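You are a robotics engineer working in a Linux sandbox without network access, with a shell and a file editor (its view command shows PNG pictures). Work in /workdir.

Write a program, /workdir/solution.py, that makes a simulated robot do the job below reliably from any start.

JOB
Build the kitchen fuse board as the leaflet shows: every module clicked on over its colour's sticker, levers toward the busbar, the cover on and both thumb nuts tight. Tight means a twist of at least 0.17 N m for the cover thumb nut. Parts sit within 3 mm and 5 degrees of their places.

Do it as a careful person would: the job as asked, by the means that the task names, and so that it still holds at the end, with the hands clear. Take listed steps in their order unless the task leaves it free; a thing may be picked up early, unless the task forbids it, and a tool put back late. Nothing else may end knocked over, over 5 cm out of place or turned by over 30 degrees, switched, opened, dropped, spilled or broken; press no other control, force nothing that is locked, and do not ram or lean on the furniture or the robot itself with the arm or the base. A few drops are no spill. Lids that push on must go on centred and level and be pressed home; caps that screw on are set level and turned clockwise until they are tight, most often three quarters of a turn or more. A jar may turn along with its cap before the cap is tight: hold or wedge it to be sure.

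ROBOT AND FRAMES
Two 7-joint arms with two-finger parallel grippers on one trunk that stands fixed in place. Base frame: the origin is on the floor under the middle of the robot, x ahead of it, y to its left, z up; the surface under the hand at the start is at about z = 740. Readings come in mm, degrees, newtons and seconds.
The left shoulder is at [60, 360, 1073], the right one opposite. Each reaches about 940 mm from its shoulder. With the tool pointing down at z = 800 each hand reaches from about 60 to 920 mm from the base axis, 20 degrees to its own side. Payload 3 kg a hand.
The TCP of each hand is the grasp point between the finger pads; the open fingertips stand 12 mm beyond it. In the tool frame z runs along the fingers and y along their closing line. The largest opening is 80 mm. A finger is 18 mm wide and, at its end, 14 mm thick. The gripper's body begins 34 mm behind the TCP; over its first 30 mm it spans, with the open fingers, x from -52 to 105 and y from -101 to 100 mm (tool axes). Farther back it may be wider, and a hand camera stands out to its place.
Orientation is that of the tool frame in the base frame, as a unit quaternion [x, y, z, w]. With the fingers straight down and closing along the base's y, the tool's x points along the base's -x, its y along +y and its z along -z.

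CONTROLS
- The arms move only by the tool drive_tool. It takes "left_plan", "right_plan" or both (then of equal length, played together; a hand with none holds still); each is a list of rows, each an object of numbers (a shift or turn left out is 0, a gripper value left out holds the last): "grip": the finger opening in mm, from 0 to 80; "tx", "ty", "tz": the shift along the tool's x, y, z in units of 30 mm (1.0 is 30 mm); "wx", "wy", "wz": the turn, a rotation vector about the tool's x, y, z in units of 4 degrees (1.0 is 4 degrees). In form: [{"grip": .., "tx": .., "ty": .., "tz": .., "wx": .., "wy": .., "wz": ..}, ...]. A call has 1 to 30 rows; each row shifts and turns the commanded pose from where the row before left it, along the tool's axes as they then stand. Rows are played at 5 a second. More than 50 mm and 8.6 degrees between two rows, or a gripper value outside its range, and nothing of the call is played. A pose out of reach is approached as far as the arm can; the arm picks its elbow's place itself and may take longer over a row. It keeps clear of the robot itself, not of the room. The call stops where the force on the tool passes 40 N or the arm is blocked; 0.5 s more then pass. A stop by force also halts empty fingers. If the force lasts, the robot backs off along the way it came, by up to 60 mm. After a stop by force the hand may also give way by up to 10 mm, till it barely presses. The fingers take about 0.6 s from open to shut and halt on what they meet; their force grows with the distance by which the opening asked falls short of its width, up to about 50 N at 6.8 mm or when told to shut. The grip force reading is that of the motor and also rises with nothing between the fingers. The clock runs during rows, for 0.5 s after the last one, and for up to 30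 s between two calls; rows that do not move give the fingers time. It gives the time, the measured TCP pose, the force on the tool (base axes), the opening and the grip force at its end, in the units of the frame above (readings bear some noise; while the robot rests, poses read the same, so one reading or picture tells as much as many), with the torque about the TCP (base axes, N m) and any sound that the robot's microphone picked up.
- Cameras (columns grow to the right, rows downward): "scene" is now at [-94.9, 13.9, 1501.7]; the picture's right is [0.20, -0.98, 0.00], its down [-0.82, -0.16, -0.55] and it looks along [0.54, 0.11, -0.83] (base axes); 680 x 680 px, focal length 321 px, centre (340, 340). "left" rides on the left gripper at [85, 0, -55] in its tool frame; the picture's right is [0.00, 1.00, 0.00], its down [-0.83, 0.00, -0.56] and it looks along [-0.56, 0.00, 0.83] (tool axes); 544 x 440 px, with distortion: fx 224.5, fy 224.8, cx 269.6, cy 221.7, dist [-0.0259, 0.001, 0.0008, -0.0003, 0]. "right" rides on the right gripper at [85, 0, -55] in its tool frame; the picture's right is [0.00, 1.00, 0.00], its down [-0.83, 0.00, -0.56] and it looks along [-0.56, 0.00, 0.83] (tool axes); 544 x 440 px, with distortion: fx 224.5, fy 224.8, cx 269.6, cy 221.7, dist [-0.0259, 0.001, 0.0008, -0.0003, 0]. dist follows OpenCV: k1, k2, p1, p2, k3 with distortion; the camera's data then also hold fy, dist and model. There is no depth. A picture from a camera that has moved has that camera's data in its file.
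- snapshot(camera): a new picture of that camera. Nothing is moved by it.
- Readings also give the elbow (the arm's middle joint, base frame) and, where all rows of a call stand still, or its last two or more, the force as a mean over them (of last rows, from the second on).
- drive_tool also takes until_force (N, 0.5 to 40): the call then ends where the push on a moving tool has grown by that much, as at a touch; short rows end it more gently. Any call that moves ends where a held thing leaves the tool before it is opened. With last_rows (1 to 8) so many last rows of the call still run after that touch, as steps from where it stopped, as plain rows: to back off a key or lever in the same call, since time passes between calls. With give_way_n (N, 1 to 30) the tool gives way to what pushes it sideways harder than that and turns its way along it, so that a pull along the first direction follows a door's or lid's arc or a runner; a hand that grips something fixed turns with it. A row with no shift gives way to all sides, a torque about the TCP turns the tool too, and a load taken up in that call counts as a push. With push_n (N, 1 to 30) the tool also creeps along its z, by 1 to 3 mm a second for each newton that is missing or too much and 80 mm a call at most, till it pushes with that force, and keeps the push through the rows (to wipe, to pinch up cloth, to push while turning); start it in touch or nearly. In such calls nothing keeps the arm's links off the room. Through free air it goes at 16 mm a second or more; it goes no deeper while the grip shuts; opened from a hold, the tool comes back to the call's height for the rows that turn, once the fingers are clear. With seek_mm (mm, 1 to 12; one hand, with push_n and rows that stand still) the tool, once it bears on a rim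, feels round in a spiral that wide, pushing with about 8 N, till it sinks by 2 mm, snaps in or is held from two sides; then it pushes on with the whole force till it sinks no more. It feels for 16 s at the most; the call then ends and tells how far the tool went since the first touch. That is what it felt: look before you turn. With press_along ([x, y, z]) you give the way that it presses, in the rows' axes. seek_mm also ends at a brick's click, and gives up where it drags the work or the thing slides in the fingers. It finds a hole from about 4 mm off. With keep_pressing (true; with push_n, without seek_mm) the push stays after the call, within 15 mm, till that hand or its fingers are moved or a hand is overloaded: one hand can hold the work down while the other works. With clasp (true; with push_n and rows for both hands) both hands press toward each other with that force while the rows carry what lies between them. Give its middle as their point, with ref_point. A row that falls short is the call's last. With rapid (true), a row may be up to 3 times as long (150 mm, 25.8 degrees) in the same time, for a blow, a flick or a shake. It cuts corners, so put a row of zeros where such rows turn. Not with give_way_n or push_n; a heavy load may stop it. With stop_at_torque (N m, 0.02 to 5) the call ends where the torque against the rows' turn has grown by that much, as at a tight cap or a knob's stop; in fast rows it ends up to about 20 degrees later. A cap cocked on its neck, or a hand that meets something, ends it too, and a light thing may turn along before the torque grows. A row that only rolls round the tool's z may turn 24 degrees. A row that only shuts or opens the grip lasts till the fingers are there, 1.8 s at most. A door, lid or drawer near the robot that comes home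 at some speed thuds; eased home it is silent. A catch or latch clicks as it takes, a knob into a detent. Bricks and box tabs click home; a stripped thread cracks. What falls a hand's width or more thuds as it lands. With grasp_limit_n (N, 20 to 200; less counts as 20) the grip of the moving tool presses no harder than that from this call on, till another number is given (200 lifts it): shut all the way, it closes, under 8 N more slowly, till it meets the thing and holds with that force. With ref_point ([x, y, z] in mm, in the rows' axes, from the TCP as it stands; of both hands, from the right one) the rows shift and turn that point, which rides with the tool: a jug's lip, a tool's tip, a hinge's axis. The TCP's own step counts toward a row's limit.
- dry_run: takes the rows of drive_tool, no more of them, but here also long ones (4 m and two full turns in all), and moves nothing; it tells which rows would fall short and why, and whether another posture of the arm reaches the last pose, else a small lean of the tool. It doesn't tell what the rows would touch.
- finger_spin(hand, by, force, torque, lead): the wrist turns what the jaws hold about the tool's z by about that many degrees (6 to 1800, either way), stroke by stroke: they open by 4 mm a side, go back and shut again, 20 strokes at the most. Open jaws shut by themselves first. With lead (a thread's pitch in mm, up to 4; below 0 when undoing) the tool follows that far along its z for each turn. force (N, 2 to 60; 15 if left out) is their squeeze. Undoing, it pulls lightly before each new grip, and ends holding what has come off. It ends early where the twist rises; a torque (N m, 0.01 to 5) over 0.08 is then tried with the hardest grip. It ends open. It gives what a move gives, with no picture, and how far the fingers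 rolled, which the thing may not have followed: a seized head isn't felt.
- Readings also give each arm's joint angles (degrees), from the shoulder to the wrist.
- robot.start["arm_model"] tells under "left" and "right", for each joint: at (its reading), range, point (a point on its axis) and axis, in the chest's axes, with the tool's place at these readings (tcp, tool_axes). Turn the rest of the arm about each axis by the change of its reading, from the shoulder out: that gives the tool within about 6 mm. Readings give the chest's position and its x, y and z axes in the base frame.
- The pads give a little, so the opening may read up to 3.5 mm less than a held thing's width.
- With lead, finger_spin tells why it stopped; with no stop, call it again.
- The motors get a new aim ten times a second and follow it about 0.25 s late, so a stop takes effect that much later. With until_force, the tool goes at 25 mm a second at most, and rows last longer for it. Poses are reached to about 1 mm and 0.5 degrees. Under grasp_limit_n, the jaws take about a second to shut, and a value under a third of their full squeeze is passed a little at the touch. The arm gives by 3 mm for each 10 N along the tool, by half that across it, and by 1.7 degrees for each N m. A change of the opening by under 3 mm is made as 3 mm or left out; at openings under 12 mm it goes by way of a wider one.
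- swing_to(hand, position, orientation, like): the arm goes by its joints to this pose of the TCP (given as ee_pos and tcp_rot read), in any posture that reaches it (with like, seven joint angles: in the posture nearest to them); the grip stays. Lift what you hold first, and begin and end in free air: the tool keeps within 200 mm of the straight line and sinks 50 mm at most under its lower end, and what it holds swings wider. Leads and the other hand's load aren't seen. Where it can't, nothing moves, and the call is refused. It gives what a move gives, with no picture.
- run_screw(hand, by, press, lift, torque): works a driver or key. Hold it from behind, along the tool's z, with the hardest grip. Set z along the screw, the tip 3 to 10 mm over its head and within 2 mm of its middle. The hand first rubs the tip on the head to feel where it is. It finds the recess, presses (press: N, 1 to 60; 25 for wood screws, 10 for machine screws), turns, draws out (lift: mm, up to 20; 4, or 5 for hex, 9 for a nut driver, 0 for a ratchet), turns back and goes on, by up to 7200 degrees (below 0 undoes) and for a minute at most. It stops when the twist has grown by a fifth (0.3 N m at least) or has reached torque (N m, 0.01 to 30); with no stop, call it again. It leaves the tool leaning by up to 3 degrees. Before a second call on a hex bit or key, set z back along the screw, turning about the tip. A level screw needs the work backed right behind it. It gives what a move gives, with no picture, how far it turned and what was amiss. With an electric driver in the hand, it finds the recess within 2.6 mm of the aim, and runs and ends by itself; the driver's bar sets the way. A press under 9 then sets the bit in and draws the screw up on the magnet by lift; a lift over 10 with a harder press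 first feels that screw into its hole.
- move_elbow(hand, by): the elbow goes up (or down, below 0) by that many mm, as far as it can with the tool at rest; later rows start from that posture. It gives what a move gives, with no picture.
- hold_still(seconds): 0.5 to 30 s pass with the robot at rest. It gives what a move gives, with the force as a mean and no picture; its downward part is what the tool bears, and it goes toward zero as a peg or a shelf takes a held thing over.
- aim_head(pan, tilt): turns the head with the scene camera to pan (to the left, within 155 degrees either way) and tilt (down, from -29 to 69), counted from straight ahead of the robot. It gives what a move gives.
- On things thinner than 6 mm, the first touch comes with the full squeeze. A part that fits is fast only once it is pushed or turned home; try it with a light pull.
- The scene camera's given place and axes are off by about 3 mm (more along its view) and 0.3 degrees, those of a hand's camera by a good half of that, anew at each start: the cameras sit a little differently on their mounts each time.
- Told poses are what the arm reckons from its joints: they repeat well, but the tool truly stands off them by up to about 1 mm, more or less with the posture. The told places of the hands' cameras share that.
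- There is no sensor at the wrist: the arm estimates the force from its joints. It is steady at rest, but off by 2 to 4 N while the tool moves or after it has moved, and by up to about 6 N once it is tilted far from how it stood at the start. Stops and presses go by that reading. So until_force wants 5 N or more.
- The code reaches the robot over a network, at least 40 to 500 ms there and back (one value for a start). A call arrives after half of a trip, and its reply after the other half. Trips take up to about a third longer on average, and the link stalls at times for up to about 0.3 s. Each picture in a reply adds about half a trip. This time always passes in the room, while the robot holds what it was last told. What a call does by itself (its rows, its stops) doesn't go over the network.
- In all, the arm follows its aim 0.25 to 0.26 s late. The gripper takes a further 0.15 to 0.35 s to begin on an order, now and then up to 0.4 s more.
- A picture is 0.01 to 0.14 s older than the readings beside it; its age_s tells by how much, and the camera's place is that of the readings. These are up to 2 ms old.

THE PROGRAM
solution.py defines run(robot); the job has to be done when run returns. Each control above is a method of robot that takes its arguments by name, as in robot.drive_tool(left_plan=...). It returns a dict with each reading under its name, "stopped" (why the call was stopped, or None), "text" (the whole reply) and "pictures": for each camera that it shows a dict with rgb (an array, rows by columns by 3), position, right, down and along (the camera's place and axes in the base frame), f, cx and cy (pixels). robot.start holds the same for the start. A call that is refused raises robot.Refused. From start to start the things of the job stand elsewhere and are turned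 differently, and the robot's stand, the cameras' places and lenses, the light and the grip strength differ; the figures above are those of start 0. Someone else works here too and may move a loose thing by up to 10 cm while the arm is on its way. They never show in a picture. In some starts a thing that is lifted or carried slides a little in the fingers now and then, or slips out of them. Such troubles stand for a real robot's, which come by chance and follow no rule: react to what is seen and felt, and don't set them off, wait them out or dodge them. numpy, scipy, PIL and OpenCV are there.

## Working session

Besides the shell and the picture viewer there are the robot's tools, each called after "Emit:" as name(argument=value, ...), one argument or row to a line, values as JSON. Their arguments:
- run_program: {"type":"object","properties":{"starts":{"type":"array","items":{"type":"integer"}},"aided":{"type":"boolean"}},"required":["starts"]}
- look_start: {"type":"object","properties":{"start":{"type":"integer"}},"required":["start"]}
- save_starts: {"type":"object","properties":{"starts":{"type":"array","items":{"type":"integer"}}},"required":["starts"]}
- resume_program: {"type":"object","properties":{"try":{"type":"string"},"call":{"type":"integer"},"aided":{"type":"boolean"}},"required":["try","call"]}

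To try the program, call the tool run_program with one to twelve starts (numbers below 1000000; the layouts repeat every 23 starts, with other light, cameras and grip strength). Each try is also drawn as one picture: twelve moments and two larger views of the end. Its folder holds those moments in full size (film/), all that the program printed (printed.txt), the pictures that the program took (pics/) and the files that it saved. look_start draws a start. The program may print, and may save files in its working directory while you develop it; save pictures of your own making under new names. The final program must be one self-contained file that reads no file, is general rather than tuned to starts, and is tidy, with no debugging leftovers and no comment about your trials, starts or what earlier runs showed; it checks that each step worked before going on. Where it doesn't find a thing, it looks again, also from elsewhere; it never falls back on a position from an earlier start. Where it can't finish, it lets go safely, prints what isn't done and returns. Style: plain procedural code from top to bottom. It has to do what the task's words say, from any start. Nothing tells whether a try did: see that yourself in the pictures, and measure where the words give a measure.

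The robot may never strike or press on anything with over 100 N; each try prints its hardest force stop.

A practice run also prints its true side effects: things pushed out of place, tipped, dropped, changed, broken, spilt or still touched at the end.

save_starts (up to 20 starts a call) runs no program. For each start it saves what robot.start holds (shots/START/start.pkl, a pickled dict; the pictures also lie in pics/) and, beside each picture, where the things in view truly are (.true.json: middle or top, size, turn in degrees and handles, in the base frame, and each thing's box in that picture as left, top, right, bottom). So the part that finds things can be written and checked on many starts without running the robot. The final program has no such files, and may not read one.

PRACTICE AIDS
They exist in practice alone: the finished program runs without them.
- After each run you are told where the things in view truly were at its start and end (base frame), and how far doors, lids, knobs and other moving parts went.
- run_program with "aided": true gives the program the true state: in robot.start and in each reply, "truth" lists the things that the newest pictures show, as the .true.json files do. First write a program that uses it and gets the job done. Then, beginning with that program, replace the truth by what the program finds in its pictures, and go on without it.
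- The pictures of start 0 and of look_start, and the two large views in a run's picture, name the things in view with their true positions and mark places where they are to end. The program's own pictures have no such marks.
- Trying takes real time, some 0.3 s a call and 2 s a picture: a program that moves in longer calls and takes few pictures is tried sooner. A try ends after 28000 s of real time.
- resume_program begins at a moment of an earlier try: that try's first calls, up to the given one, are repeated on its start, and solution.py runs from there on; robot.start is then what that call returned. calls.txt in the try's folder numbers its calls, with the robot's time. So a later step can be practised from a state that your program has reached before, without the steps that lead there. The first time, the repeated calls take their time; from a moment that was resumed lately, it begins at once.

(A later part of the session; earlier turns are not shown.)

View /workdir/view/a.png

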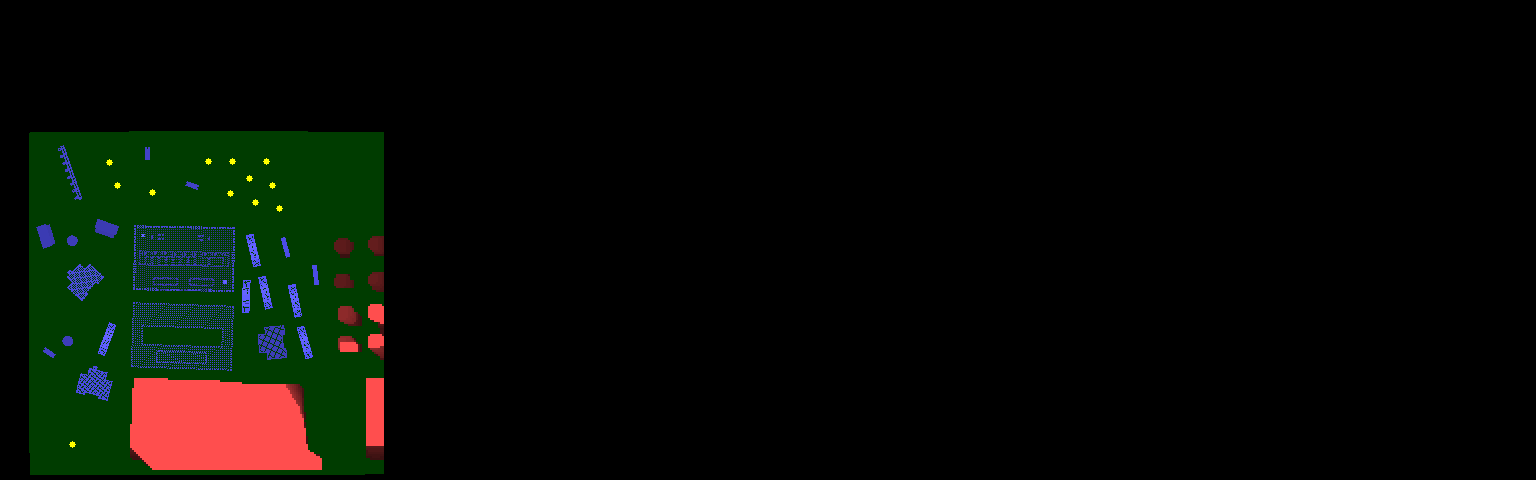

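```bash
cd /workdir && ls -la . src exp tools && cat build.sh && cat src/00_head.py src/10_geometry.py src/20_models.py
```

```text
.:
total 64
drwxr-xr-x 11 agent agent  4096 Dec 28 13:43 .
drwxr-xr-x 22 root  root   4096 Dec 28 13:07 ..
drwxr-xr-x  2 agent agent  4096 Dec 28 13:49 __pycache__
-rwxr-xr-x  1 agent agent   140 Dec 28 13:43 build.sh
drwxr-xr-x  2 agent agent  4096 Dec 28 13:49 exp
drwxr-xr-x  2 agent agent  4096 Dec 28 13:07 pics
drwxr-xr-x 13 agent agent  4096 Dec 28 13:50 runs
drwxr-xr-x 25 agent agent  4096 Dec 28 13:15 shots
-rw-r--r--  1 agent agent 10827 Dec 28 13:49 solution.py
drwxr-xr-x  2 agent agent  4096 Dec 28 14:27 src
drwxr-xr-x  3 agent agent  4096 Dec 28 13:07 start0
drwxr-xr-x  2 agent agent  4096 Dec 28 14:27 tools
drwxr-xr-x  2 agent agent  4096 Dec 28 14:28 view

exp:
total 44
drwxr-xr-x  2 agent agent 4096 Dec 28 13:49 .
drwxr-xr-x 11 agent agent 4096 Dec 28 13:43 ..
-rw-r--r--  1 agent agent 2909 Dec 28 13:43 dev.py
-rw-r--r--  1 agent agent  769 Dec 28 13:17 e1.py
-rw-r--r--  1 agent agent  977 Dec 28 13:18 e2.py
-rw-r--r--  1 agent agent 1313 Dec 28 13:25 e3.py
-rw-r--r--  1 agent agent 3559 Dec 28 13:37 e4.py
-rw-r--r--  1 agent agent 1268 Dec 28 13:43 e5.py
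-rw-r--r--  1 agent agent  924 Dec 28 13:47 e6.py
-rw-r--r--  1 agent agent 1017 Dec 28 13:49 e7.py
-rw-r--r--  1 agent agent 2509 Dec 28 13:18 lib0.py

src:
total 80
drwxr-xr-x  2 agent agent  4096 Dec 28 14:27 .
drwxr-xr-x 11 agent agent  4096 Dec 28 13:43 ..
-rw-r--r--  1 agent agent  2689 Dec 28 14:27 00_head.py
-rw-r--r--  1 agent agent  1102 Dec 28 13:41 10_geometry.py
-rw-r--r--  1 agent agent  8218 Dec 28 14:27 20_models.py
-rw-r--r--  1 agent agent  7796 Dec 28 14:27 30_vision.py
-rw-r--r--  1 agent agent 14016 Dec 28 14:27 35_search.py
-rw-r--r--  1 agent agent  5407 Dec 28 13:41 40_arm.py
-rw-r--r--  1 agent agent  5390 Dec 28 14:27 50_obstacles.py
-rw-r--r--  1 agent agent  9430 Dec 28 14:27 60_plan.py

tools:
total 64
drwxr-xr-x  2 agent agent 4096 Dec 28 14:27 .
drwxr-xr-x 11 agent agent 4096 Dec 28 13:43 ..
-rw-r--r--  1 agent agent 1066 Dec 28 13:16 cam.py
-rw-r--r--  1 agent agent 1534 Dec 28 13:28 crop.py
-rw-r--r--  1 agent agent 5157 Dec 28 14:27 env.py
-rw-r--r--  1 agent agent 6046 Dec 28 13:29 fit.py
-rw-r--r--  1 agent agent  691 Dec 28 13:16 list.py
-rw-r--r--  1 agent agent 2032 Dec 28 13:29 mcase.py
-rw-r--r--  1 agent agent 2794 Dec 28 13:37 mfinger.py
-rw-r--r--  1 agent agent  574 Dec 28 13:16 mont.py
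-rw-r--r--  1 agent agent 2591 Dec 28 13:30 mparts.py
-rw-r--r--  1 agent agent 1173 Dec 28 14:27 tplan.py
-rw-r--r--  1 agent agent 1280 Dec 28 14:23 tsearch.py
-rw-r--r--  1 agent agent  231 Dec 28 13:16 zoom.py
#!/bin/bash
cd /workdir; cat src/*.py > solution.py; for f in "$@"; do cat exp/$f.py >> solution.py; done; python -m py_compile solution.py
"""Builds the kitchen fuse board in the leaflet's order."""
import cv2
import numpy as np
from scipy.spatial.transform import Rotation

JOB = {}                                   # all that is known during one run
MODELS = {}
SIDE = {'left': 1, 'right': -1}
SHOULDER = (60.0, 360.0)
EASY_LOW = np.array([-150, -90, -150, 30, -150, -25, -209.0])
EASY_HIGH = np.array([150, 95, 150, 168, 150, 170, 119.0])
MOUNT = ((85.2, 0.0, -55.4), (0.0, -34.2))
COLOURS = ('table', 'white', 'grey', 'dark', 'red', 'yellow', 'orange', 'pink', 'purple', 'blue', 'green')

# Places in the case: x along the rail from the red end, y from the busbar toward the notches.
RAIL = (('red', -81, 2), ('yellow', -45, 2), ('dark', -18, 1), ('purple', 0, 1), ('blue', 18, 1), ('orange', 36, 1),
        ('pink', 54, 1), ('green', 72, 1), ('white', 90, 1))
SOCKETS = {'earth bar': (-44.3, 57.8), 'neutral bar': (45.6, 57.8)}
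BUSBAR = (9.3, -53.0)
STUDS = ((-104.0, 56.0), (104.0, -56.0))

BODY_ROW = 380                             # below this row of its picture the hand hides the view
FINGER_EDGES = (((9.05, 1.5, 9.53), (9.05, 13.2, 9.53)), ((9.05, 9.15, 8), (9.05, 9.15, -4.1)),
                ((9.05, 14.21, 8), (9.05, 14.21, -4.1)), ((7.5, 8.02, -5.63), (-5, 8.02, -5.63)),
                ((-8.07, 1.5, -5.63), (-8.07, 6.1, -5.63)), ((9.05, 3, -5.63), (9.05, 8.1, -5.63)),
                ((9.05, 17.02, -8), (10, 24, -20)))

# Log colour ratios (red over green, blue over green) of the paints, against white.
HUES = {'red': (1.1, -0.05), 'yellow': (0.22, -1.1), 'orange': (0.7, -0.55), 'pink': (0.62, 0.3), 'purple': (0.55, 1.0),
        'blue': (-0.5, 0.8), 'green': (-0.8, -0.62)}
CELL, LAYER, LAYERS = 2.5, 4.0, 22         # the grid in which things are searched
UPRIGHT, SIDES, ENDS, TOP = [(0, 0, 0)], [(0, 90, 0), (0, -90, 0)], [(90, 0, 0), (-90, 0, 0)], [(0, 180, 0)]
TWO_WAY = ('grommet', 'end stop', 'white module', 'earth bar', 'neutral bar')   # the same when turned end for end
SEARCH_ORDER = (('case', 'cover'),
                ('busbar', 'earth bar', 'neutral bar', *(colour + ' module' for colour in HUES)),
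                ('dark module', 'white module', 'end stop'), ('nut', 'grommet'))
LEAST_MERIT = 0.07
AREA = (120, -600), (1080, 600)            # the part of the room that is searched
TALLEST = 300                              # nothing on the table is taken to be higher
MARGINS = (12, 7, 4, 2.5, 1.5, 0.6)        # the steps in which clearance is measured
LET_GO = {'grommet': 8, 'cover': 19}       # how far above its seat the fingers may have to leave a thing
RELEASE = 5                                # by how much they open there
FINAL_SITES = {'earth bar': 2, 'neutral bar': 2}

# ---------------------------------------------------------------- poses (4 x 4, mm and degrees)

def frame(at=(0, 0, 0), turn=(0, 0, 0)):
    """Pose from a place and a rotation vector."""
    pose = np.eye(4)
    pose[:3, :3] = Rotation.from_rotvec(turn, degrees=True).as_matrix()
    pose[:3, 3] = at
    return pose


def flat(x, y, z, yaw=0.0):
    return frame((x, y, z), (0, 0, yaw))


def raised(pose, dz):
    return frame((0, 0, dz)) @ pose


def apply(pose, points):
    return np.asarray(points, float) @ np.swapaxes(pose[..., :3, :3], -1, -2) + pose[..., None, :3, 3]


def rotation_vector(pose):
    return Rotation.from_matrix(pose[..., :3, :3]).as_rotvec(degrees=True)


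def wrap(angle):
    return (angle + 180.0) % 360.0 - 180.0


def hand_pose(at, yaw, pitch=0.0):
    """Tool pointing down, closing line level. A positive pitch lifts the camera's side."""
    return flat(*at, yaw) @ frame(turn=(0, 180 + pitch, 0))


def yaw_pitch(tool):
    yaw = np.degrees(np.arctan2(-tool[..., 0, 1], tool[..., 1, 1]))
    return yaw, np.degrees(np.arctan2(tool[..., 2, 0], -tool[..., 2, 2]))

# ---------------------------------------------------------------- what the things look like
# Each thing is a set of coloured blocks in its own frame: z up from its foot, as it stands in the board.

def block(x, y, z, colour='white'):
    """A span is (from, to), or a half width about zero."""
    spans = [sorted(span) if isinstance(span, tuple) else (-span, span) for span in (x, y, z)]
    return np.array(spans, float).T, COLOURS.index(colour)


def about(middle, half):
    return middle - half, middle + half


def case_blocks():
    blocks = [block(125, 80, (0, 3)), block(125, (-80, -77), (0, 30)), block(125, (77, 80), (0, 10)),
              block(112, 17.5, (3, 11.6), 'grey')]
    blocks += [block(about(x, 1.5), 80, (0, 30)) for x in (-123.5, 123.5)]
    blocks += [block(span, (77, 80), (0, 30)) for span in ((-125, -64), (-40, -12), (12, 40), (64, 125))]
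    blocks += [block(about(x, units * 9 - 1.5), (-5, 17.2), (11, 11.9), colour) for colour, x, units in RAIL]
    blocks += [block(about(x, 6.8), (-13.5, -8.6), (11, 11.9), 'dark') for x in range(-100, 101, 25)]
    for x, y in SOCKETS.values():
        for side in (1, -1):
            blocks += [block(about(x, 27), about(y + side * 8.2, 0.8), (3, 11), 'dark'),
                       block(about(x + side * 28.4, 0.8), about(y, 7), (3, 11), 'dark')]
    for side in (1, -1):
        blocks += [block(about(BUSBAR[0] + side * 49.6, 6), about(BUSBAR[1] + y, 0.8), (3, 16), 'dark') for y in (-4.8, 4.8)]
        blocks.append(block(about(BUSBAR[0] + side * 71.5, 0.8), about(BUSBAR[1], 4), (3, 13), 'dark'))
    for x, y in STUDS:
        blocks += [block(about(x, 3.5), about(y, 3.5), (3, 55), 'yellow'), block(about(x, 2.2), about(y, 2.2), (55, 72), 'grey')]
    return blocks


def module_blocks(colour, units):
    half = units * 9 - 0.5
    blocks = [block(half, 40, (6, 48)), block(half, (18, 40), (0, 6)), block(half, (-40, -18), (0, 6)),
              block(half, 22.5, (48, 66))]
    if colour != 'white':
        blocks += [block(half - 2.5, (-13, -5), (66, 74), colour), block(half - 0.5, (15, 21), (66, 66.3), colour),
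                   block(half - 2.5, (-5, 2.7), (66, 66.3), 'dark')]
    return blocks


def bar_blocks(colour):
    return [block(7, 27, (0, 22), colour), block(4, 24, (22, 31), 'yellow')]


def kind_blocks():
    kinds = {colour + ' module': module_blocks(colour, units) for colour, _, units in RAIL}
    kinds['case'] = case_blocks()
    kinds['cover'] = [block(125, (23, 80), (0, 28)), block(125, (-80, -23), (0, 28)), block((99.6, 125), 23, (0, 28)),
                      block((-125, -99.6), 23, (0, 28)), block(62, (38, 66), (28, 28.3), 'yellow')]
    kinds['grommet'] = [block(4.7, 11.5, (3, 23), 'dark')] + [block(span, 15, (0, 23), 'dark') for span in ((2, 4.7), (-4.7, -2))]
    kinds['busbar'] = [block(70, 3.75, (0, 27), 'yellow')]
    kinds['busbar'] += [block(about(18.3 * (k - 3.5), 2.5), (3.75, 12.5), (22, 23.5), 'orange') for k in range(8)]
    kinds['earth bar'], kinds['neutral bar'] = bar_blocks('green'), bar_blocks('blue')
    kinds['end stop'] = [block(4.5, 24, (6, 38), 'grey')] + [block(4.5, span, (0, 6), 'grey') for span in ((18, 24), (-24, -18))]
    kinds['nut'] = [block(x, y, (0, 16), 'dark') for x, y in ((11, 4.6), (8.4, 8.4), (4.6, 11))]
    kinds['nut'] += [block(x, y, (16, 16.3), 'yellow') for x, y in ((3, (2.8, 4.6)), (3, (-4.6, -2.8)), ((2.8, 4.6), 3), ((-4.6, -2.8), 3))]
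    return kinds


def holder(points, boxes):
    """For each point the last box that holds it, or -1."""
    inside = ((points[:, None] > boxes[:, 0]) & (points[:, None] < boxes[:, 1])).all(2)
    return np.where(inside.any(1), len(boxes) - 1 - inside[:, ::-1].argmax(1), -1)


def spread(low, high, spacing):
    count = max(1, int(round((high - low) / spacing)))
    return low + (np.arange(count) + 0.5) / count * (high - low)


def edge_samples(boxes, colours, spacing):
    """Points on the edges that show, and the edges' directions."""
    points, axes = [], []
    for box in boxes:
        for axis in np.flatnonzero(box[1] - box[0] > 1.9):
            spans = [spread(box[0, k] + 0.5, box[1, k] - 0.5, spacing) if k == axis else box[:, k] for k in range(3)]
            points.append(np.stack(np.meshgrid(*spans), -1).reshape(-1, 3))
            axes += [axis] * len(points[-1])
    points, axes, unit = np.concatenate(points), np.array(axes), np.eye(3)
    around = np.stack([holder(points + 0.1 * (a * unit[axes - 1] + b * unit[axes - 2]), boxes)
                       for a in (1, -1) for b in (1, -1)], 1)
    shows = (around >= 0).sum(1) % 2 == 1
    shows |= (around < 0).any(1) & (np.diff(np.sort(np.append(colours, -1)[around], 1)) > 0).all(1, where=[False, True, True])
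    return points[shows], unit[axes[shows]]


def face_samples(boxes, colours, spacing):
    """Points on the outer faces, with their normals and colours."""
    points, normals, paints = [], [], []
    for box, colour in zip(boxes, colours):
        for axis in range(3):
            for end in (0, 1):
                spans = [box[end:end + 1, k] if k == axis else spread(box[0, k], box[1, k], spacing) for k in range(3)]
                grid = np.stack(np.meshgrid(*spans), -1).reshape(-1, 3)
                normal = np.eye(3)[axis] * (2 * end - 1)
                grid = grid[holder(grid + 0.1 * normal, boxes) < 0]
                if np.delete(box[1] - box[0], axis).min() > 1:
                    points += list(grid)
                    normals += [normal] * len(grid)
                    paints += [colour] * len(grid)
    return np.array(points), np.array(normals), np.array(paints)


def ring_samples(radius, z):
    turn = np.linspace(0, 2 * np.pi, int(4 * radius) + 8, endpoint=False)
    return np.c_[radius * np.cos(turn), radius * np.sin(turn), 0 * turn + z], np.c_[-np.sin(turn), np.cos(turn), 0 * turn]


def build_models():
    for kind, blocks in kind_blocks().items():
        boxes, colours = np.array([box for box, _ in blocks]), np.array([colour for _, colour in blocks])
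        size = np.ptp(boxes.reshape(-1, 3), axis=0).max()
        spacing = 5.0 if size > 200 else 3.0 if size > 60 else 2.0
        edges, directions = edge_samples(boxes, colours, 0.8 * spacing)
        if kind == 'nut':
            rings = [ring_samples(12, 16), ring_samples(12, 0), ring_samples(5, 16.3), ring_samples(2.5, 16.3)]
            edges, directions = (np.concatenate(part) for part in zip(*rings))
        faces, normals, paints = face_samples(boxes, colours, spacing)
        MODELS[kind] = {'boxes': boxes, 'colours': colours, 'edges': edges, 'directions': directions, 'faces': faces, 'normals': normals,
                        'paints': paints, 'middle': (edges.min(0) + edges.max(0)) / 2,
                        'radius': np.linalg.norm(np.ptp(edges, axis=0)) / 2}


def finger_boxes(gap):
    steps = ((9.1, 14.3, (-6, 12)), (9.3, 18, (-10, -6)), (9.6, 21, (-15, -10)), (10, 24, (-20, -15)), (10.5, 27, (-36, -20)))
    return np.array([block(half, (side * gap / 2, side * (gap / 2 + thick)), z)[0] for side in (1, -1) for half, thick, z in steps])


def body_boxes():
    """The gripper's body, its camera and the wrist in the tool frame."""
    spans = ((19, 102, (-46, -34)), ((-52, 33), 102, (-75, -45)), (33, 102, (-100, -75)), ((72, 96), 17, (-84, -50)),
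             ((30, 115), 17, (-92, -66)), (48, 48, (-150, -100)))
    return np.array([block(*span)[0] for span in spans])


def crosses(points, directions, boxes, reach=1.0):
    """Whether the rays from the points meet any of the boxes within reach times their length."""
    directions = np.where(abs(directions) < 1e-6, 1e-6, directions).astype(np.float32)
    enter, leave = np.float32(0), np.float32(reach)
    for k in range(3):
        low, high = ((boxes[:, end, k] - points[:, k, None]).astype(np.float32) / directions[..., k, None] for end in (0, 1))
        enter, leave = np.maximum(enter, np.minimum(low, high)), np.minimum(leave, np.maximum(low, high))
    return (enter < leave).any(1)


def grown(boxes, margin):
    return boxes + np.array([-margin, margin])[:, None]


def corners(boxes):
    pick = np.array(np.meshgrid(*[(0, 1)] * 3)).reshape(3, -1).T
    return boxes[..., pick, [0, 1, 2]].reshape(-1, 3)
```

```bash
cd /workdir && cat src/30_vision.py src/35_search.py
```

```text
# ---------------------------------------------------------------- pictures and fitting models to them

def project(view, points):
    """Pixel places and depths."""
    local = (points - view['camera'][:3, 3]) @ view['camera'][:3, :3]
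    depth = np.maximum(local[..., 2:], 1.0)
    return local[..., :2] / depth * view['focal'] + view['centre'], depth[..., 0]


def sample(image, pixels, method=cv2.INTER_LINEAR):
    """Image values at a rows x columns array of pixel places."""
    return cv2.remap(image, pixels.astype(np.float32), None, method, borderMode=cv2.BORDER_REPLICATE)


def make_view(picture, hand, tcp, gap):
    """An undistorted picture with the poses of its camera and of the tool that carries it."""
    focal, centre = picture['f'], np.array([picture['cx'], picture['cy']]) - 0.5
    lens = np.array([[focal, 0, centre[0]], [0, picture.get('fy', focal), centre[1]], [0, 0, 1]])
    maps = cv2.initUndistortRectifyMap(lens, np.array(picture.get('dist', np.zeros(5))), None,
                                       np.array([[focal, 0, centre[0]], [0, focal, centre[1]], [0, 0, 1]]),
                                       picture['rgb'].shape[1::-1], cv2.CV_32FC1)
    mount = frame(MOUNT[0], (0, MOUNT[1][1], 0)) @ frame(turn=(0, 0, 90))
    tool = frame(tcp)
    tool[:3, :3] = Rotation.from_matrix(np.array([picture[axis] for axis in ('right', 'down', 'along')]).T).as_matrix() @ mount[:3, :3].T
    return {'image': cv2.remap(np.ascontiguousarray(picture['rgb']), *maps, cv2.INTER_CUBIC), 'focal': focal, 'centre': centre,
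            'hand': hand, 'gap': gap, 'tool': tool, 'camera': tool @ JOB['mount error'][hand] @ mount}


def edge_offsets(view, pixels, normals, blur):
    """How far along its normal the picture's edge lies from each pixel place, and how sure that is (0 to 1)."""
    if 'smooth' not in view:
        view['smooth'] = cv2.GaussianBlur(255 * (view['image'] / np.float32(255)) ** 0.75, (0, 0), 0.5).astype(np.float16)
    steps = np.arange(-int(2.5 * blur + 2), int(2.5 * blur + 2) + 0.1, 0.5)
    across = pixels[:, None] + steps[:, None] * normals[:, None]
    smooth = view['smooth'].astype(np.float32)
    profile = sum(sample(smooth, across + aside * normals[:, None, ::-1] * [1, -1], cv2.INTER_CUBIC) for aside in (-1, 0, 1)) / 3
    slope = np.linalg.norm(profile[:, 2:] - profile[:, :-2], axis=2)
    before, peak, after = slope[:, :-2], slope[:, 1:-1], slope[:, 2:]
    strength = np.where((peak > before) & (peak >= after) & (peak > 4), peak / (peak + 18), 0)
    place = steps[2:-2] + np.clip(0.25 * (before - after) / np.minimum(before - 2 * peak + after, -1e-6), -0.5, 0.5)
    weight = strength * np.exp(-0.5 * (place / blur) ** 2)
    return (weight * place).sum(1) / (weight.sum(1) + 1e-9), weight.max(1)


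def in_sight(view, points, things):
    """Which points the camera sees past the hand and the given things."""
    pixels, depth = project(view, points)
    eye = view['camera'][:3, 3]
    seen = (depth > 25) & (pixels > 5).all(1) & (pixels < [view['image'].shape[1] - 6, BODY_ROW]).all(1)
    screens = [(view['tool'], grown(finger_boxes(view['gap']), 1.2))]
    screens += [(thing['pose'], grown(MODELS[thing['kind']]['boxes'], -0.1)) for thing in things]
    for pose, boxes in screens:
        inward = np.linalg.inv(pose)
        local, bounds = apply(inward, points), np.array([[boxes[:, 0].min(0), boxes[:, 1].max(0)]])
        rays = apply(inward, [eye]) - local
        near = np.flatnonzero(seen & crosses(local, rays, bounds))
        seen[near] = ~crosses(local[near], rays[near], boxes)
    return seen


def showing_edges(view, thing, others):
    """The edges that a picture can show: of black things only the outline."""
    model = MODELS[thing['kind']]
    seen = in_sight(view, apply(thing['pose'], model['edges']), [thing, *others])
    if thing['kind'] in ('grommet', 'nut'):
        eye = apply(np.linalg.inv(thing['pose']), [view['camera'][:3, 3]])
        brass = (thing['kind'] == 'nut') & (np.hypot(*model['edges'][:, :2].T) < 6)
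        seen &= brass | ~crosses(model['edges'], model['edges'] - eye, grown(model['boxes'], -0.4))
    return seen


def edge_terms(view, points, directions, centre, blur):
    """Offsets of the picture's edges, their weights, and how the model's edges move with a shift or a turn about centre."""
    pixels, depth = project(view, points)
    along = project(view, points + 0.1 * directions)[0] - pixels
    length = np.linalg.norm(along, axis=1, keepdims=True) + 1e-9
    normals = along[:, ::-1] * [1, -1] / length
    offsets, weights = edge_offsets(view, pixels, normals, blur)
    gradient = np.c_[normals * view['focal'], -((pixels - view['centre']) * normals).sum(1)] / depth[:, None] @ view['camera'][:3, :3].T
    return offsets, weights, np.minimum(1, length[:, 0] * 15), np.c_[gradient, np.radians(np.cross(points - centre, gradient))]


def fit(thing, views, freedom, others=(), blurs=(3, 2, 1.5, 1, 0.7, 0.7), axes=np.eye(3)):
    """The thing with its pose drawn onto the edges in the views. freedom: expected shifts and turns, along and about axes."""
    model, pose = MODELS[thing['kind']], thing['pose']
    centre = apply(pose, [model['middle']])[0]
    basis = np.kron(np.eye(2), axes) * freedom
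    change, normal, sharpness = np.zeros(6), np.eye(6), 0.0
    for count, blur in enumerate(blurs):
        points, directions = apply(pose, model['edges']), model['directions'] @ pose[:3, :3].T
        if count % 3 == 0:
            sights = [showing_edges(view, dict(thing, pose=pose), others) for view in views]
        normal, pull, found, sought = np.eye(6), -change, 0.0, 1e-9
        for view, seen in zip(views, sights):
            if seen.sum() > 4:
                offsets, weights, shares, rates = edge_terms(view, points[seen], directions[seen], centre, blur)
                found, sought = found + weights @ shares, sought + shares.sum()
                rates = rates @ basis
                weighted = rates.T * weights * shares / max(blur, 0.7) ** 2
                normal, pull = normal + weighted @ rates, pull + weighted @ offsets
        change = change + np.linalg.solve(normal, pull)
        step = basis @ change
        pose = frame(centre + step[:3], step[3:]) @ frame(-centre) @ thing['pose']
        sharpness = found / sought
    return dict(thing, pose=pose, sharpness=sharpness, samples=sought, doubt=np.sqrt(np.diag(np.linalg.inv(normal))) * freedom)


def calibrate(view):
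    """How the camera really sits on the hand, from the open fingers' edges in its picture."""
    share = np.linspace(0, 1, 10)[:, None]
    ends = np.array(FINGER_EDGES, float) + [0, view['gap'] / 2, 0]
    ends = np.concatenate([ends, ends * [1, -1, 1]])
    points = apply(view['tool'], (ends[:, :1] * (1 - share) + ends[:, 1:] * share).reshape(-1, 3))
    directions = np.repeat(ends[:, 1] - ends[:, 0], 10, 0) @ view['tool'][:3, :3].T
    directions /= np.linalg.norm(directions, axis=1, keepdims=True)
    grey = cv2.GaussianBlur(view['image'].astype(np.float32).mean(2), (0, 0), 1)
    slopes = np.dstack([cv2.Sobel(grey, -1, 0, 1), -cv2.Sobel(grey, -1, 1, 0)]) / 8
    along = project(view, points + 0.1 * directions)[0] - project(view, points)[0]
    shifts = np.stack(np.meshgrid(*[np.arange(-7, 7.1, 0.7)] * 3), -1).reshape(-1, 3)
    slope = abs((sample(slopes, project(view, points + shifts[:, None])[0]) * along).sum(2)) / np.linalg.norm(along, axis=1)
    shift = shifts[(slope / (slope + 8)).mean(1).argmax()]
    for blur in (1.5, 1, 1, 0.7, 0.7):
        offsets, weights, _, rates = edge_terms(view, points + shift, directions, 0, blur)
        weighted = rates[:, :3].T * weights
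        shift = shift + np.linalg.solve(weighted @ rates[:, :3] + 0.1 * np.eye(3), weighted @ offsets)
    return -shift @ view['tool'][:3, :3]

# ---------------------------------------------------------------- finding things

def chroma(image):
    logs = np.log(image.astype(np.float32) + 12)
    return logs[..., ::2] - logs[..., 1:2]


def ground_grid(low, high, step):
    return np.stack(np.meshgrid(np.arange(low[0], high[0], step), np.arange(low[1], high[1], step), [JOB['table']]), -1)[:, :, 0]


def balance(hand, views):
    """Learns how white and the table look in this hand's camera."""
    ground = ground_grid((220, -250), (900, 250), 6).reshape(-1, 3)
    pixels = np.concatenate([view['image'][tuple(project(view, ground[in_sight(view, ground, [])])[0].astype(int).T[::-1])]
                             for view in views if view['hand'] == hand])
    tints = chroma(pixels)
    level = np.where(pixels.max(1) < 248, pixels.min(1), 0)
    white = np.median(tints[level >= np.percentile(level, 93)], 0)
    table = np.median(tints[np.linalg.norm(tints - white, axis=1) > 0.12], 0)
    for _ in range(3):
        table = tints[np.linalg.norm(tints - table, axis=1) < 0.07].mean(0)
    JOB['tints'][hand] = white, table - white


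def memberships(view):
    """For each pixel, how much it looks like each of COLOURS (0 to 255)."""
    if 'colours' not in view:
        white, table = JOB['tints'][view['hand']]
        image = cv2.GaussianBlur(view['image'], (0, 0), 0.6)
        tint, level = chroma(image) - white, image.max(2).astype(np.float32)
        strength = np.linalg.norm(tint, axis=2)

        def like(hue, least, most, width):
            hue = np.float32(hue)
            share = np.clip(tint @ hue / (hue @ hue), least, most)
            return np.exp(-0.5 * ((tint - share[..., None] * hue) ** 2).sum(2) / width ** 2)

        tabletop, plain = like(table, 0.75, 1.6, 0.07), like(table, -0.2, 0.1, 0.075)
        level /= np.median(level[tabletop > 0.5]) if (tabletop > 0.5).mean() > 0.03 else 0.6 * np.median(level)
        layers = [tabletop * (1 - plain) * np.clip(level * 8 - 0.8, 0, 1), plain * np.clip(level * 2 - 0.7, 0, 1),
                  plain * np.clip(level * 4 - 0.8, 0, 1) * np.clip(2.6 - level, 0.4, 1),
                  like(table, -0.4, 0.2, 0.14) * np.clip(2.0 - level * 2, 0.15, 1)]
        layers += [like(HUES[name], 0.4, 1.5, 0.04 + 0.16 * strength) * np.clip(strength * 8 - 0.8, 0, 1) * (1 - tabletop)
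                   for name in COLOURS[4:]]
        view['colours'] = (255 * np.dstack(layers)).astype(np.uint8)
    return view['colours']


def open_pixels(view):
    """For each pixel the cosine of its ray against straight down, and 0 where the hand is in the way."""
    rows, columns = np.indices(view['image'].shape[:2])
    rays = np.dstack([(columns - view['centre'][0]) / view['focal'], (rows - view['centre'][1]) / view['focal'], 0 * rows + 1])
    steep = np.clip(-rays @ view['camera'][2, :3] / np.linalg.norm(rays, axis=2), 0, 1).astype(np.float32)
    steep[BODY_ROW:] = 0
    for box in grown(finger_boxes(view['gap']), 1.5):
        outline = project(view, apply(view['tool'], corners(box)))[0]
        cv2.fillConvexPoly(steep, cv2.convexHull(outline.astype(np.int32)), 0)
    return steep


def plane_picture(view, image, low, size, step, height):
    """The image as it falls on a level grid at that height over the table."""
    to_camera = np.linalg.inv(view['camera'])[:3] @ np.array([[step, 0, low[0]], [0, step, low[1]], [0, 0, JOB['table'] + height], [0, 0, 1]])
    lens = np.array([[view['focal'], 0, view['centre'][0]], [0, view['focal'], view['centre'][1]], [0, 0, 1]])
    return cv2.warpPerspective(image, lens @ to_camera, size, flags=cv2.INTER_LINEAR | cv2.WARP_INVERSE_MAP)


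def colour_volume(views, low, high):
    """How well the views agree on each colour, at each place over a patch of the table."""
    size = tuple(int(n) for n in np.ceil((np.array(high) - low) / CELL))
    layered = []
    for view in views:
        weight = open_pixels(view) ** 4
        stack = (np.dstack([memberships(view), np.full(weight.shape, 255, np.uint8)]) * weight[..., None]).astype(np.uint8)
        layered.append([np.ascontiguousarray(stack[..., k:k + 4]) for k in (0, 4, 8)])
    volume = np.zeros((LAYERS, size[1], size[0], len(COLOURS)), np.uint8)
    for layer in range(LAYERS):
        total = np.zeros((size[1], size[0], 12), np.uint16)
        for view, images in zip(views, layered):
            total += np.dstack([plane_picture(view, image, low, size, CELL, layer * LAYER) for image in images])
        volume[layer] = total[..., :-1] * (255 / (total[..., -1:] + np.float32(8)))
    return {'values': volume, 'low': np.array(low, float)}


def resting(kind, turn):
    """The pose of a thing that is turned so and rests on the plane z = 0, with its middle over the origin."""
    pose = frame(turn=turn) @ frame(-MODELS[kind]['middle'])
    return raised(pose, -apply(pose, MODELS[kind]['boxes'].reshape(-1, 3))[:, 2].min())


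def template(kind, turn):
    """Points on a resting thing's top with their colours, and points just beside it that must not have those colours."""
    model = MODELS[kind]
    if turn not in model.setdefault('templates', {}):
        pose, half = resting(kind, turn), int(model['radius']) + 10
        heights, paints = np.zeros((2, 2 * half, 2 * half), np.uint8)
        boxes = np.sort(apply(pose, model['boxes']), 1)
        for index in np.argsort(boxes[:, 1, 2], kind='stable'):
            (x0, y0), (x1, y1) = np.round(boxes[index, :, :2] + half).astype(int)
            heights[y0:y1, x0:x1], paints[y0:y1, x0:x1] = round(boxes[index, 1, 2]), model['colours'][index]
        points, colours, weights, anchor = [], [], [], None
        for paint in sorted(set(paints.ravel()) - {0}, key=lambda c: (c > 3, (paints == c).sum() if c > 3 else -int(c))):
            mask = (paints == paint).astype(np.uint8)
            depth = cv2.distanceTransform(mask, cv2.DIST_L2, 3)
            tops = cv2.dilate(heights * mask, np.ones((11, 11), np.uint8))
            beside = (tops > 0) & (cv2.dilate(mask, np.ones((5, 5), np.uint8)) == 0) & (heights <= tops + 1)
            for area, levels, sign in ((depth >= min(1.9, depth.max()), heights, 1.0), (beside, tops, -0.7)):
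                rows, columns = np.nonzero(area)
                count = int(np.clip(mask.sum() ** 0.5, 6, 40))
                chosen = np.random.default_rng(0).permutation(len(rows))[:count]
                points += [(columns[k] + 0.5 - half, rows[k] + 0.5 - half, levels[rows[k], columns[k]]) for k in chosen]
                colours += [paint] * len(chosen)
                weights += [sign * count ** -0.4] * len(chosen)
            if anchor is None or paint > 3 and depth.max() > 2.9:
                row, column = np.unravel_index(depth.argmax(), depth.shape)
                anchor = np.array([column + 0.5 - half, row + 0.5 - half, 0]), int(round(heights[row, column] / LAYER)), paint
        rows, columns = np.nonzero(abs(cv2.distanceTransform((paints == 0).astype(np.uint8), cv2.DIST_L2, 3) - 7) < 1)
        chosen = np.random.default_rng(0).permutation(len(rows))[:16]
        points += [(columns[k] + 0.5 - half, rows[k] + 0.5 - half, min(8, heights.max())) for k in chosen]
        colours += [0] * len(chosen)
        weights = np.float32(weights + [0.4 * np.clip(weights, 0, None).sum() / len(chosen)] * len(chosen))
        model['templates'][turn] = (np.array(points) - anchor[0], np.array(colours), weights / weights.clip(0).sum() / 255,
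                                    frame(-anchor[0]) @ pose, anchor[1:])
    return model['templates'][turn]


def proposals(volume, kind, turn, allowed, count):
    """The best places for a thing resting that way."""
    points, colours, weights, pose, (layer, paint) = template(kind, turn)
    values = volume['values']
    likeness = (values[min(layer, LAYERS - 1), :, :, paint] * allowed).ravel()
    cells = np.argsort(-likeness.astype(int), kind='stable')[:6000 if paint <= 3 else 1500]
    cells = cells[likeness[cells] > 25].astype(np.int32)
    rows, columns = np.divmod(cells, values.shape[2])
    period = 360 if turn not in UPRIGHT else 1 if kind == 'nut' else 180 if kind in TWO_WAY else 360
    yaws = np.arange(0, period, min(10, 220 / MODELS[kind]['radius']))
    scores = np.zeros((len(yaws), len(cells)), np.float32)
    for k, yaw in enumerate(yaws):
        x, y, z = np.round(apply(flat(0, 0, 0, yaw), points) / [CELL, CELL, LAYER]).astype(np.int32).T
        offsets = (((np.minimum(z, LAYERS - 1) * values.shape[1] + y) * values.shape[2] + x) * len(COLOURS) + colours).astype(np.int32)
        scores[k] = values.take(cells[:, None] * len(COLOURS) + offsets, mode='clip') @ weights
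    found = []
    while len(found) < count and scores.size and scores.max() > 0.1:
        k, cell = np.unravel_index(scores.argmax(), scores.shape)
        x, y = volume['low'] + CELL * np.array([columns[cell], rows[cell]])
        found.append({'kind': kind, 'pose': flat(x, y, JOB['table'], yaws[k]) @ pose, 'match': float(scores[k, cell])})
        scores[np.ix_(abs(wrap(yaws - yaws[k])) < 35, np.hypot(rows - rows[cell], columns - columns[cell]) < 6)] = 0
    return found


def colour_match(thing, views, others):
    """How well the faces that the views show have the model's colours (0 to 1)."""
    model = MODELS[thing['kind']]
    points, normals = apply(thing['pose'], model['faces'][::3]), model['normals'][::3] @ thing['pose'][:3, :3].T
    sums, areas = np.zeros((2, len(COLOURS)))
    for view in views:
        rays = view['camera'][:3, 3] - points
        facing = (normals * rays).sum(1) / np.linalg.norm(rays, axis=1)
        seen = np.flatnonzero(facing > 0.2)
        seen = seen[in_sight(view, points[seen], [thing, *others])]
        columns, rows = np.round(project(view, points[seen])[0]).astype(int).T
        paints = model['paints'][::3][seen]
        shaded = np.where(paints == 1, 2, paints)
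        likeness = np.maximum(memberships(view)[rows, columns, paints], memberships(view)[rows, columns, shaded]) / 255
        np.add.at(sums, paints, likeness * facing[seen])
        np.add.at(areas, paints, facing[seen])
    return (sums / (areas + 1e-9)) @ areas ** 0.4 / ((areas ** 0.4).sum() + 1e-9)


def centre_of(thing):
    return apply(thing['pose'], [MODELS[thing['kind']]['middle']])[0]


def nearby(point, things, distance):
    return [thing for thing in things if np.linalg.norm(centre_of(thing) - point) < distance + MODELS[thing['kind']]['radius']]


def overlaps(thing, others):
    for other in nearby(centre_of(thing), others, MODELS[thing['kind']]['radius']):
        for one, two in ((thing, other), (other, thing)):
            model = MODELS[one['kind']]
            points = apply(np.linalg.inv(two['pose']) @ one['pose'], (model['faces'] - 2.5 * model['normals'])[::5])
            bounds = MODELS[two['kind']]['boxes']
            if (holder(points, grown(np.array([[bounds[:, 0].min(0), bounds[:, 1].max(0)]]), -1.0)) >= 0).mean() > 0.08:
                return True
    return False


def best_views(views, thing, count):
    points = apply(thing['pose'], MODELS[thing['kind']]['edges'][::12])
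    merit = [in_sight(view, points, []).mean() / np.linalg.norm(view['camera'][:3, 3] - centre_of(thing)) ** 2 for view in views]
    return [views[k] for k in np.argsort(merit)[::-1][:count]]


def ways_to_rest(kind):
    if kind in ('case', 'cover'):
        return UPRIGHT
    if kind == 'busbar':
        return UPRIGHT + ENDS
    if kind in ('grommet', 'end stop', 'white module', 'earth bar', 'neutral bar'):
        return UPRIGHT + SIDES[:1]
    if kind == 'nut':
        return UPRIGHT
    return UPRIGHT + SIDES


def candidates(volume, views, kind, others, allowed, count):
    """Places where a thing of that kind may be, fitted and rated."""
    tried = []
    for turn in ways_to_rest(kind):
        tried += [thing for thing in proposals(volume, kind, turn, allowed, 3 * count + 3) if not overlaps(thing, others)][:2 * count + 1]
    fitted = []
    for thing in tried:
        if thing['match'] > 0.35 * max(other['match'] for other in tried):
            chosen, around = best_views(views, thing, 5), nearby(centre_of(thing), others, 120)
            thing = fit(thing, chosen, np.array([3, 3, 0.3, 0.05, 0.05, 5]), around)
            thing['colour'] = colour_match(thing, chosen, around)
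            usual = 0.85 if kind == 'busbar' and thing['pose'][2, 2] < 0.5 else 1.0
            fitted.append(dict(thing, merit=usual * thing['match'] ** 0.5 * thing['colour'] * thing['sharpness']))
    return fitted


def search(volume, views, kinds, others, allowed):
    """One thing for each of the kinds, as far as they are seen, apart from each other and from the others."""
    found = []
    for group in SEARCH_ORDER:
        wanted, free = [kind for kind in kinds if kind in group], allowed.astype(np.uint8)
        for other in [*others, *found]:
            outline = (apply(other['pose'], MODELS[other['kind']]['edges'])[:, :2] - volume['low']) / CELL
            cv2.fillConvexPoly(free, cv2.convexHull(np.round(outline).astype(np.int32)), 0)
        fitted = [thing for kind in dict.fromkeys(wanted)
                  for thing in candidates(volume, views, kind, [*others, *found], free, wanted.count(kind))]
        JOB.setdefault('debug', []).extend(fitted)
        for thing in sorted(fitted, key=lambda thing: -thing['merit']):
            if thing['kind'] in wanted and thing['merit'] > LEAST_MERIT and not overlaps(thing, [*others, *found]):
                wanted.remove(thing['kind'])
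                found.append(thing)
    return found


def table_outline(volume):
    """The cells of the volume's grid that lie over the table."""
    top = cv2.morphologyEx((volume['values'][0, :, :, 0] > 128).astype(np.uint8), cv2.MORPH_OPEN, np.ones((7, 7), np.uint8))
    _, labels, stats, _ = cv2.connectedComponentsWithStats(top)
    large = np.flatnonzero(stats[1:, 4] > 0.1 * stats[1:, 4].max()) + 1
    return cv2.fillConvexPoly(np.zeros_like(top), cv2.convexHull(cv2.findNonZero(np.isin(labels, large).astype(np.uint8))), 1)
```

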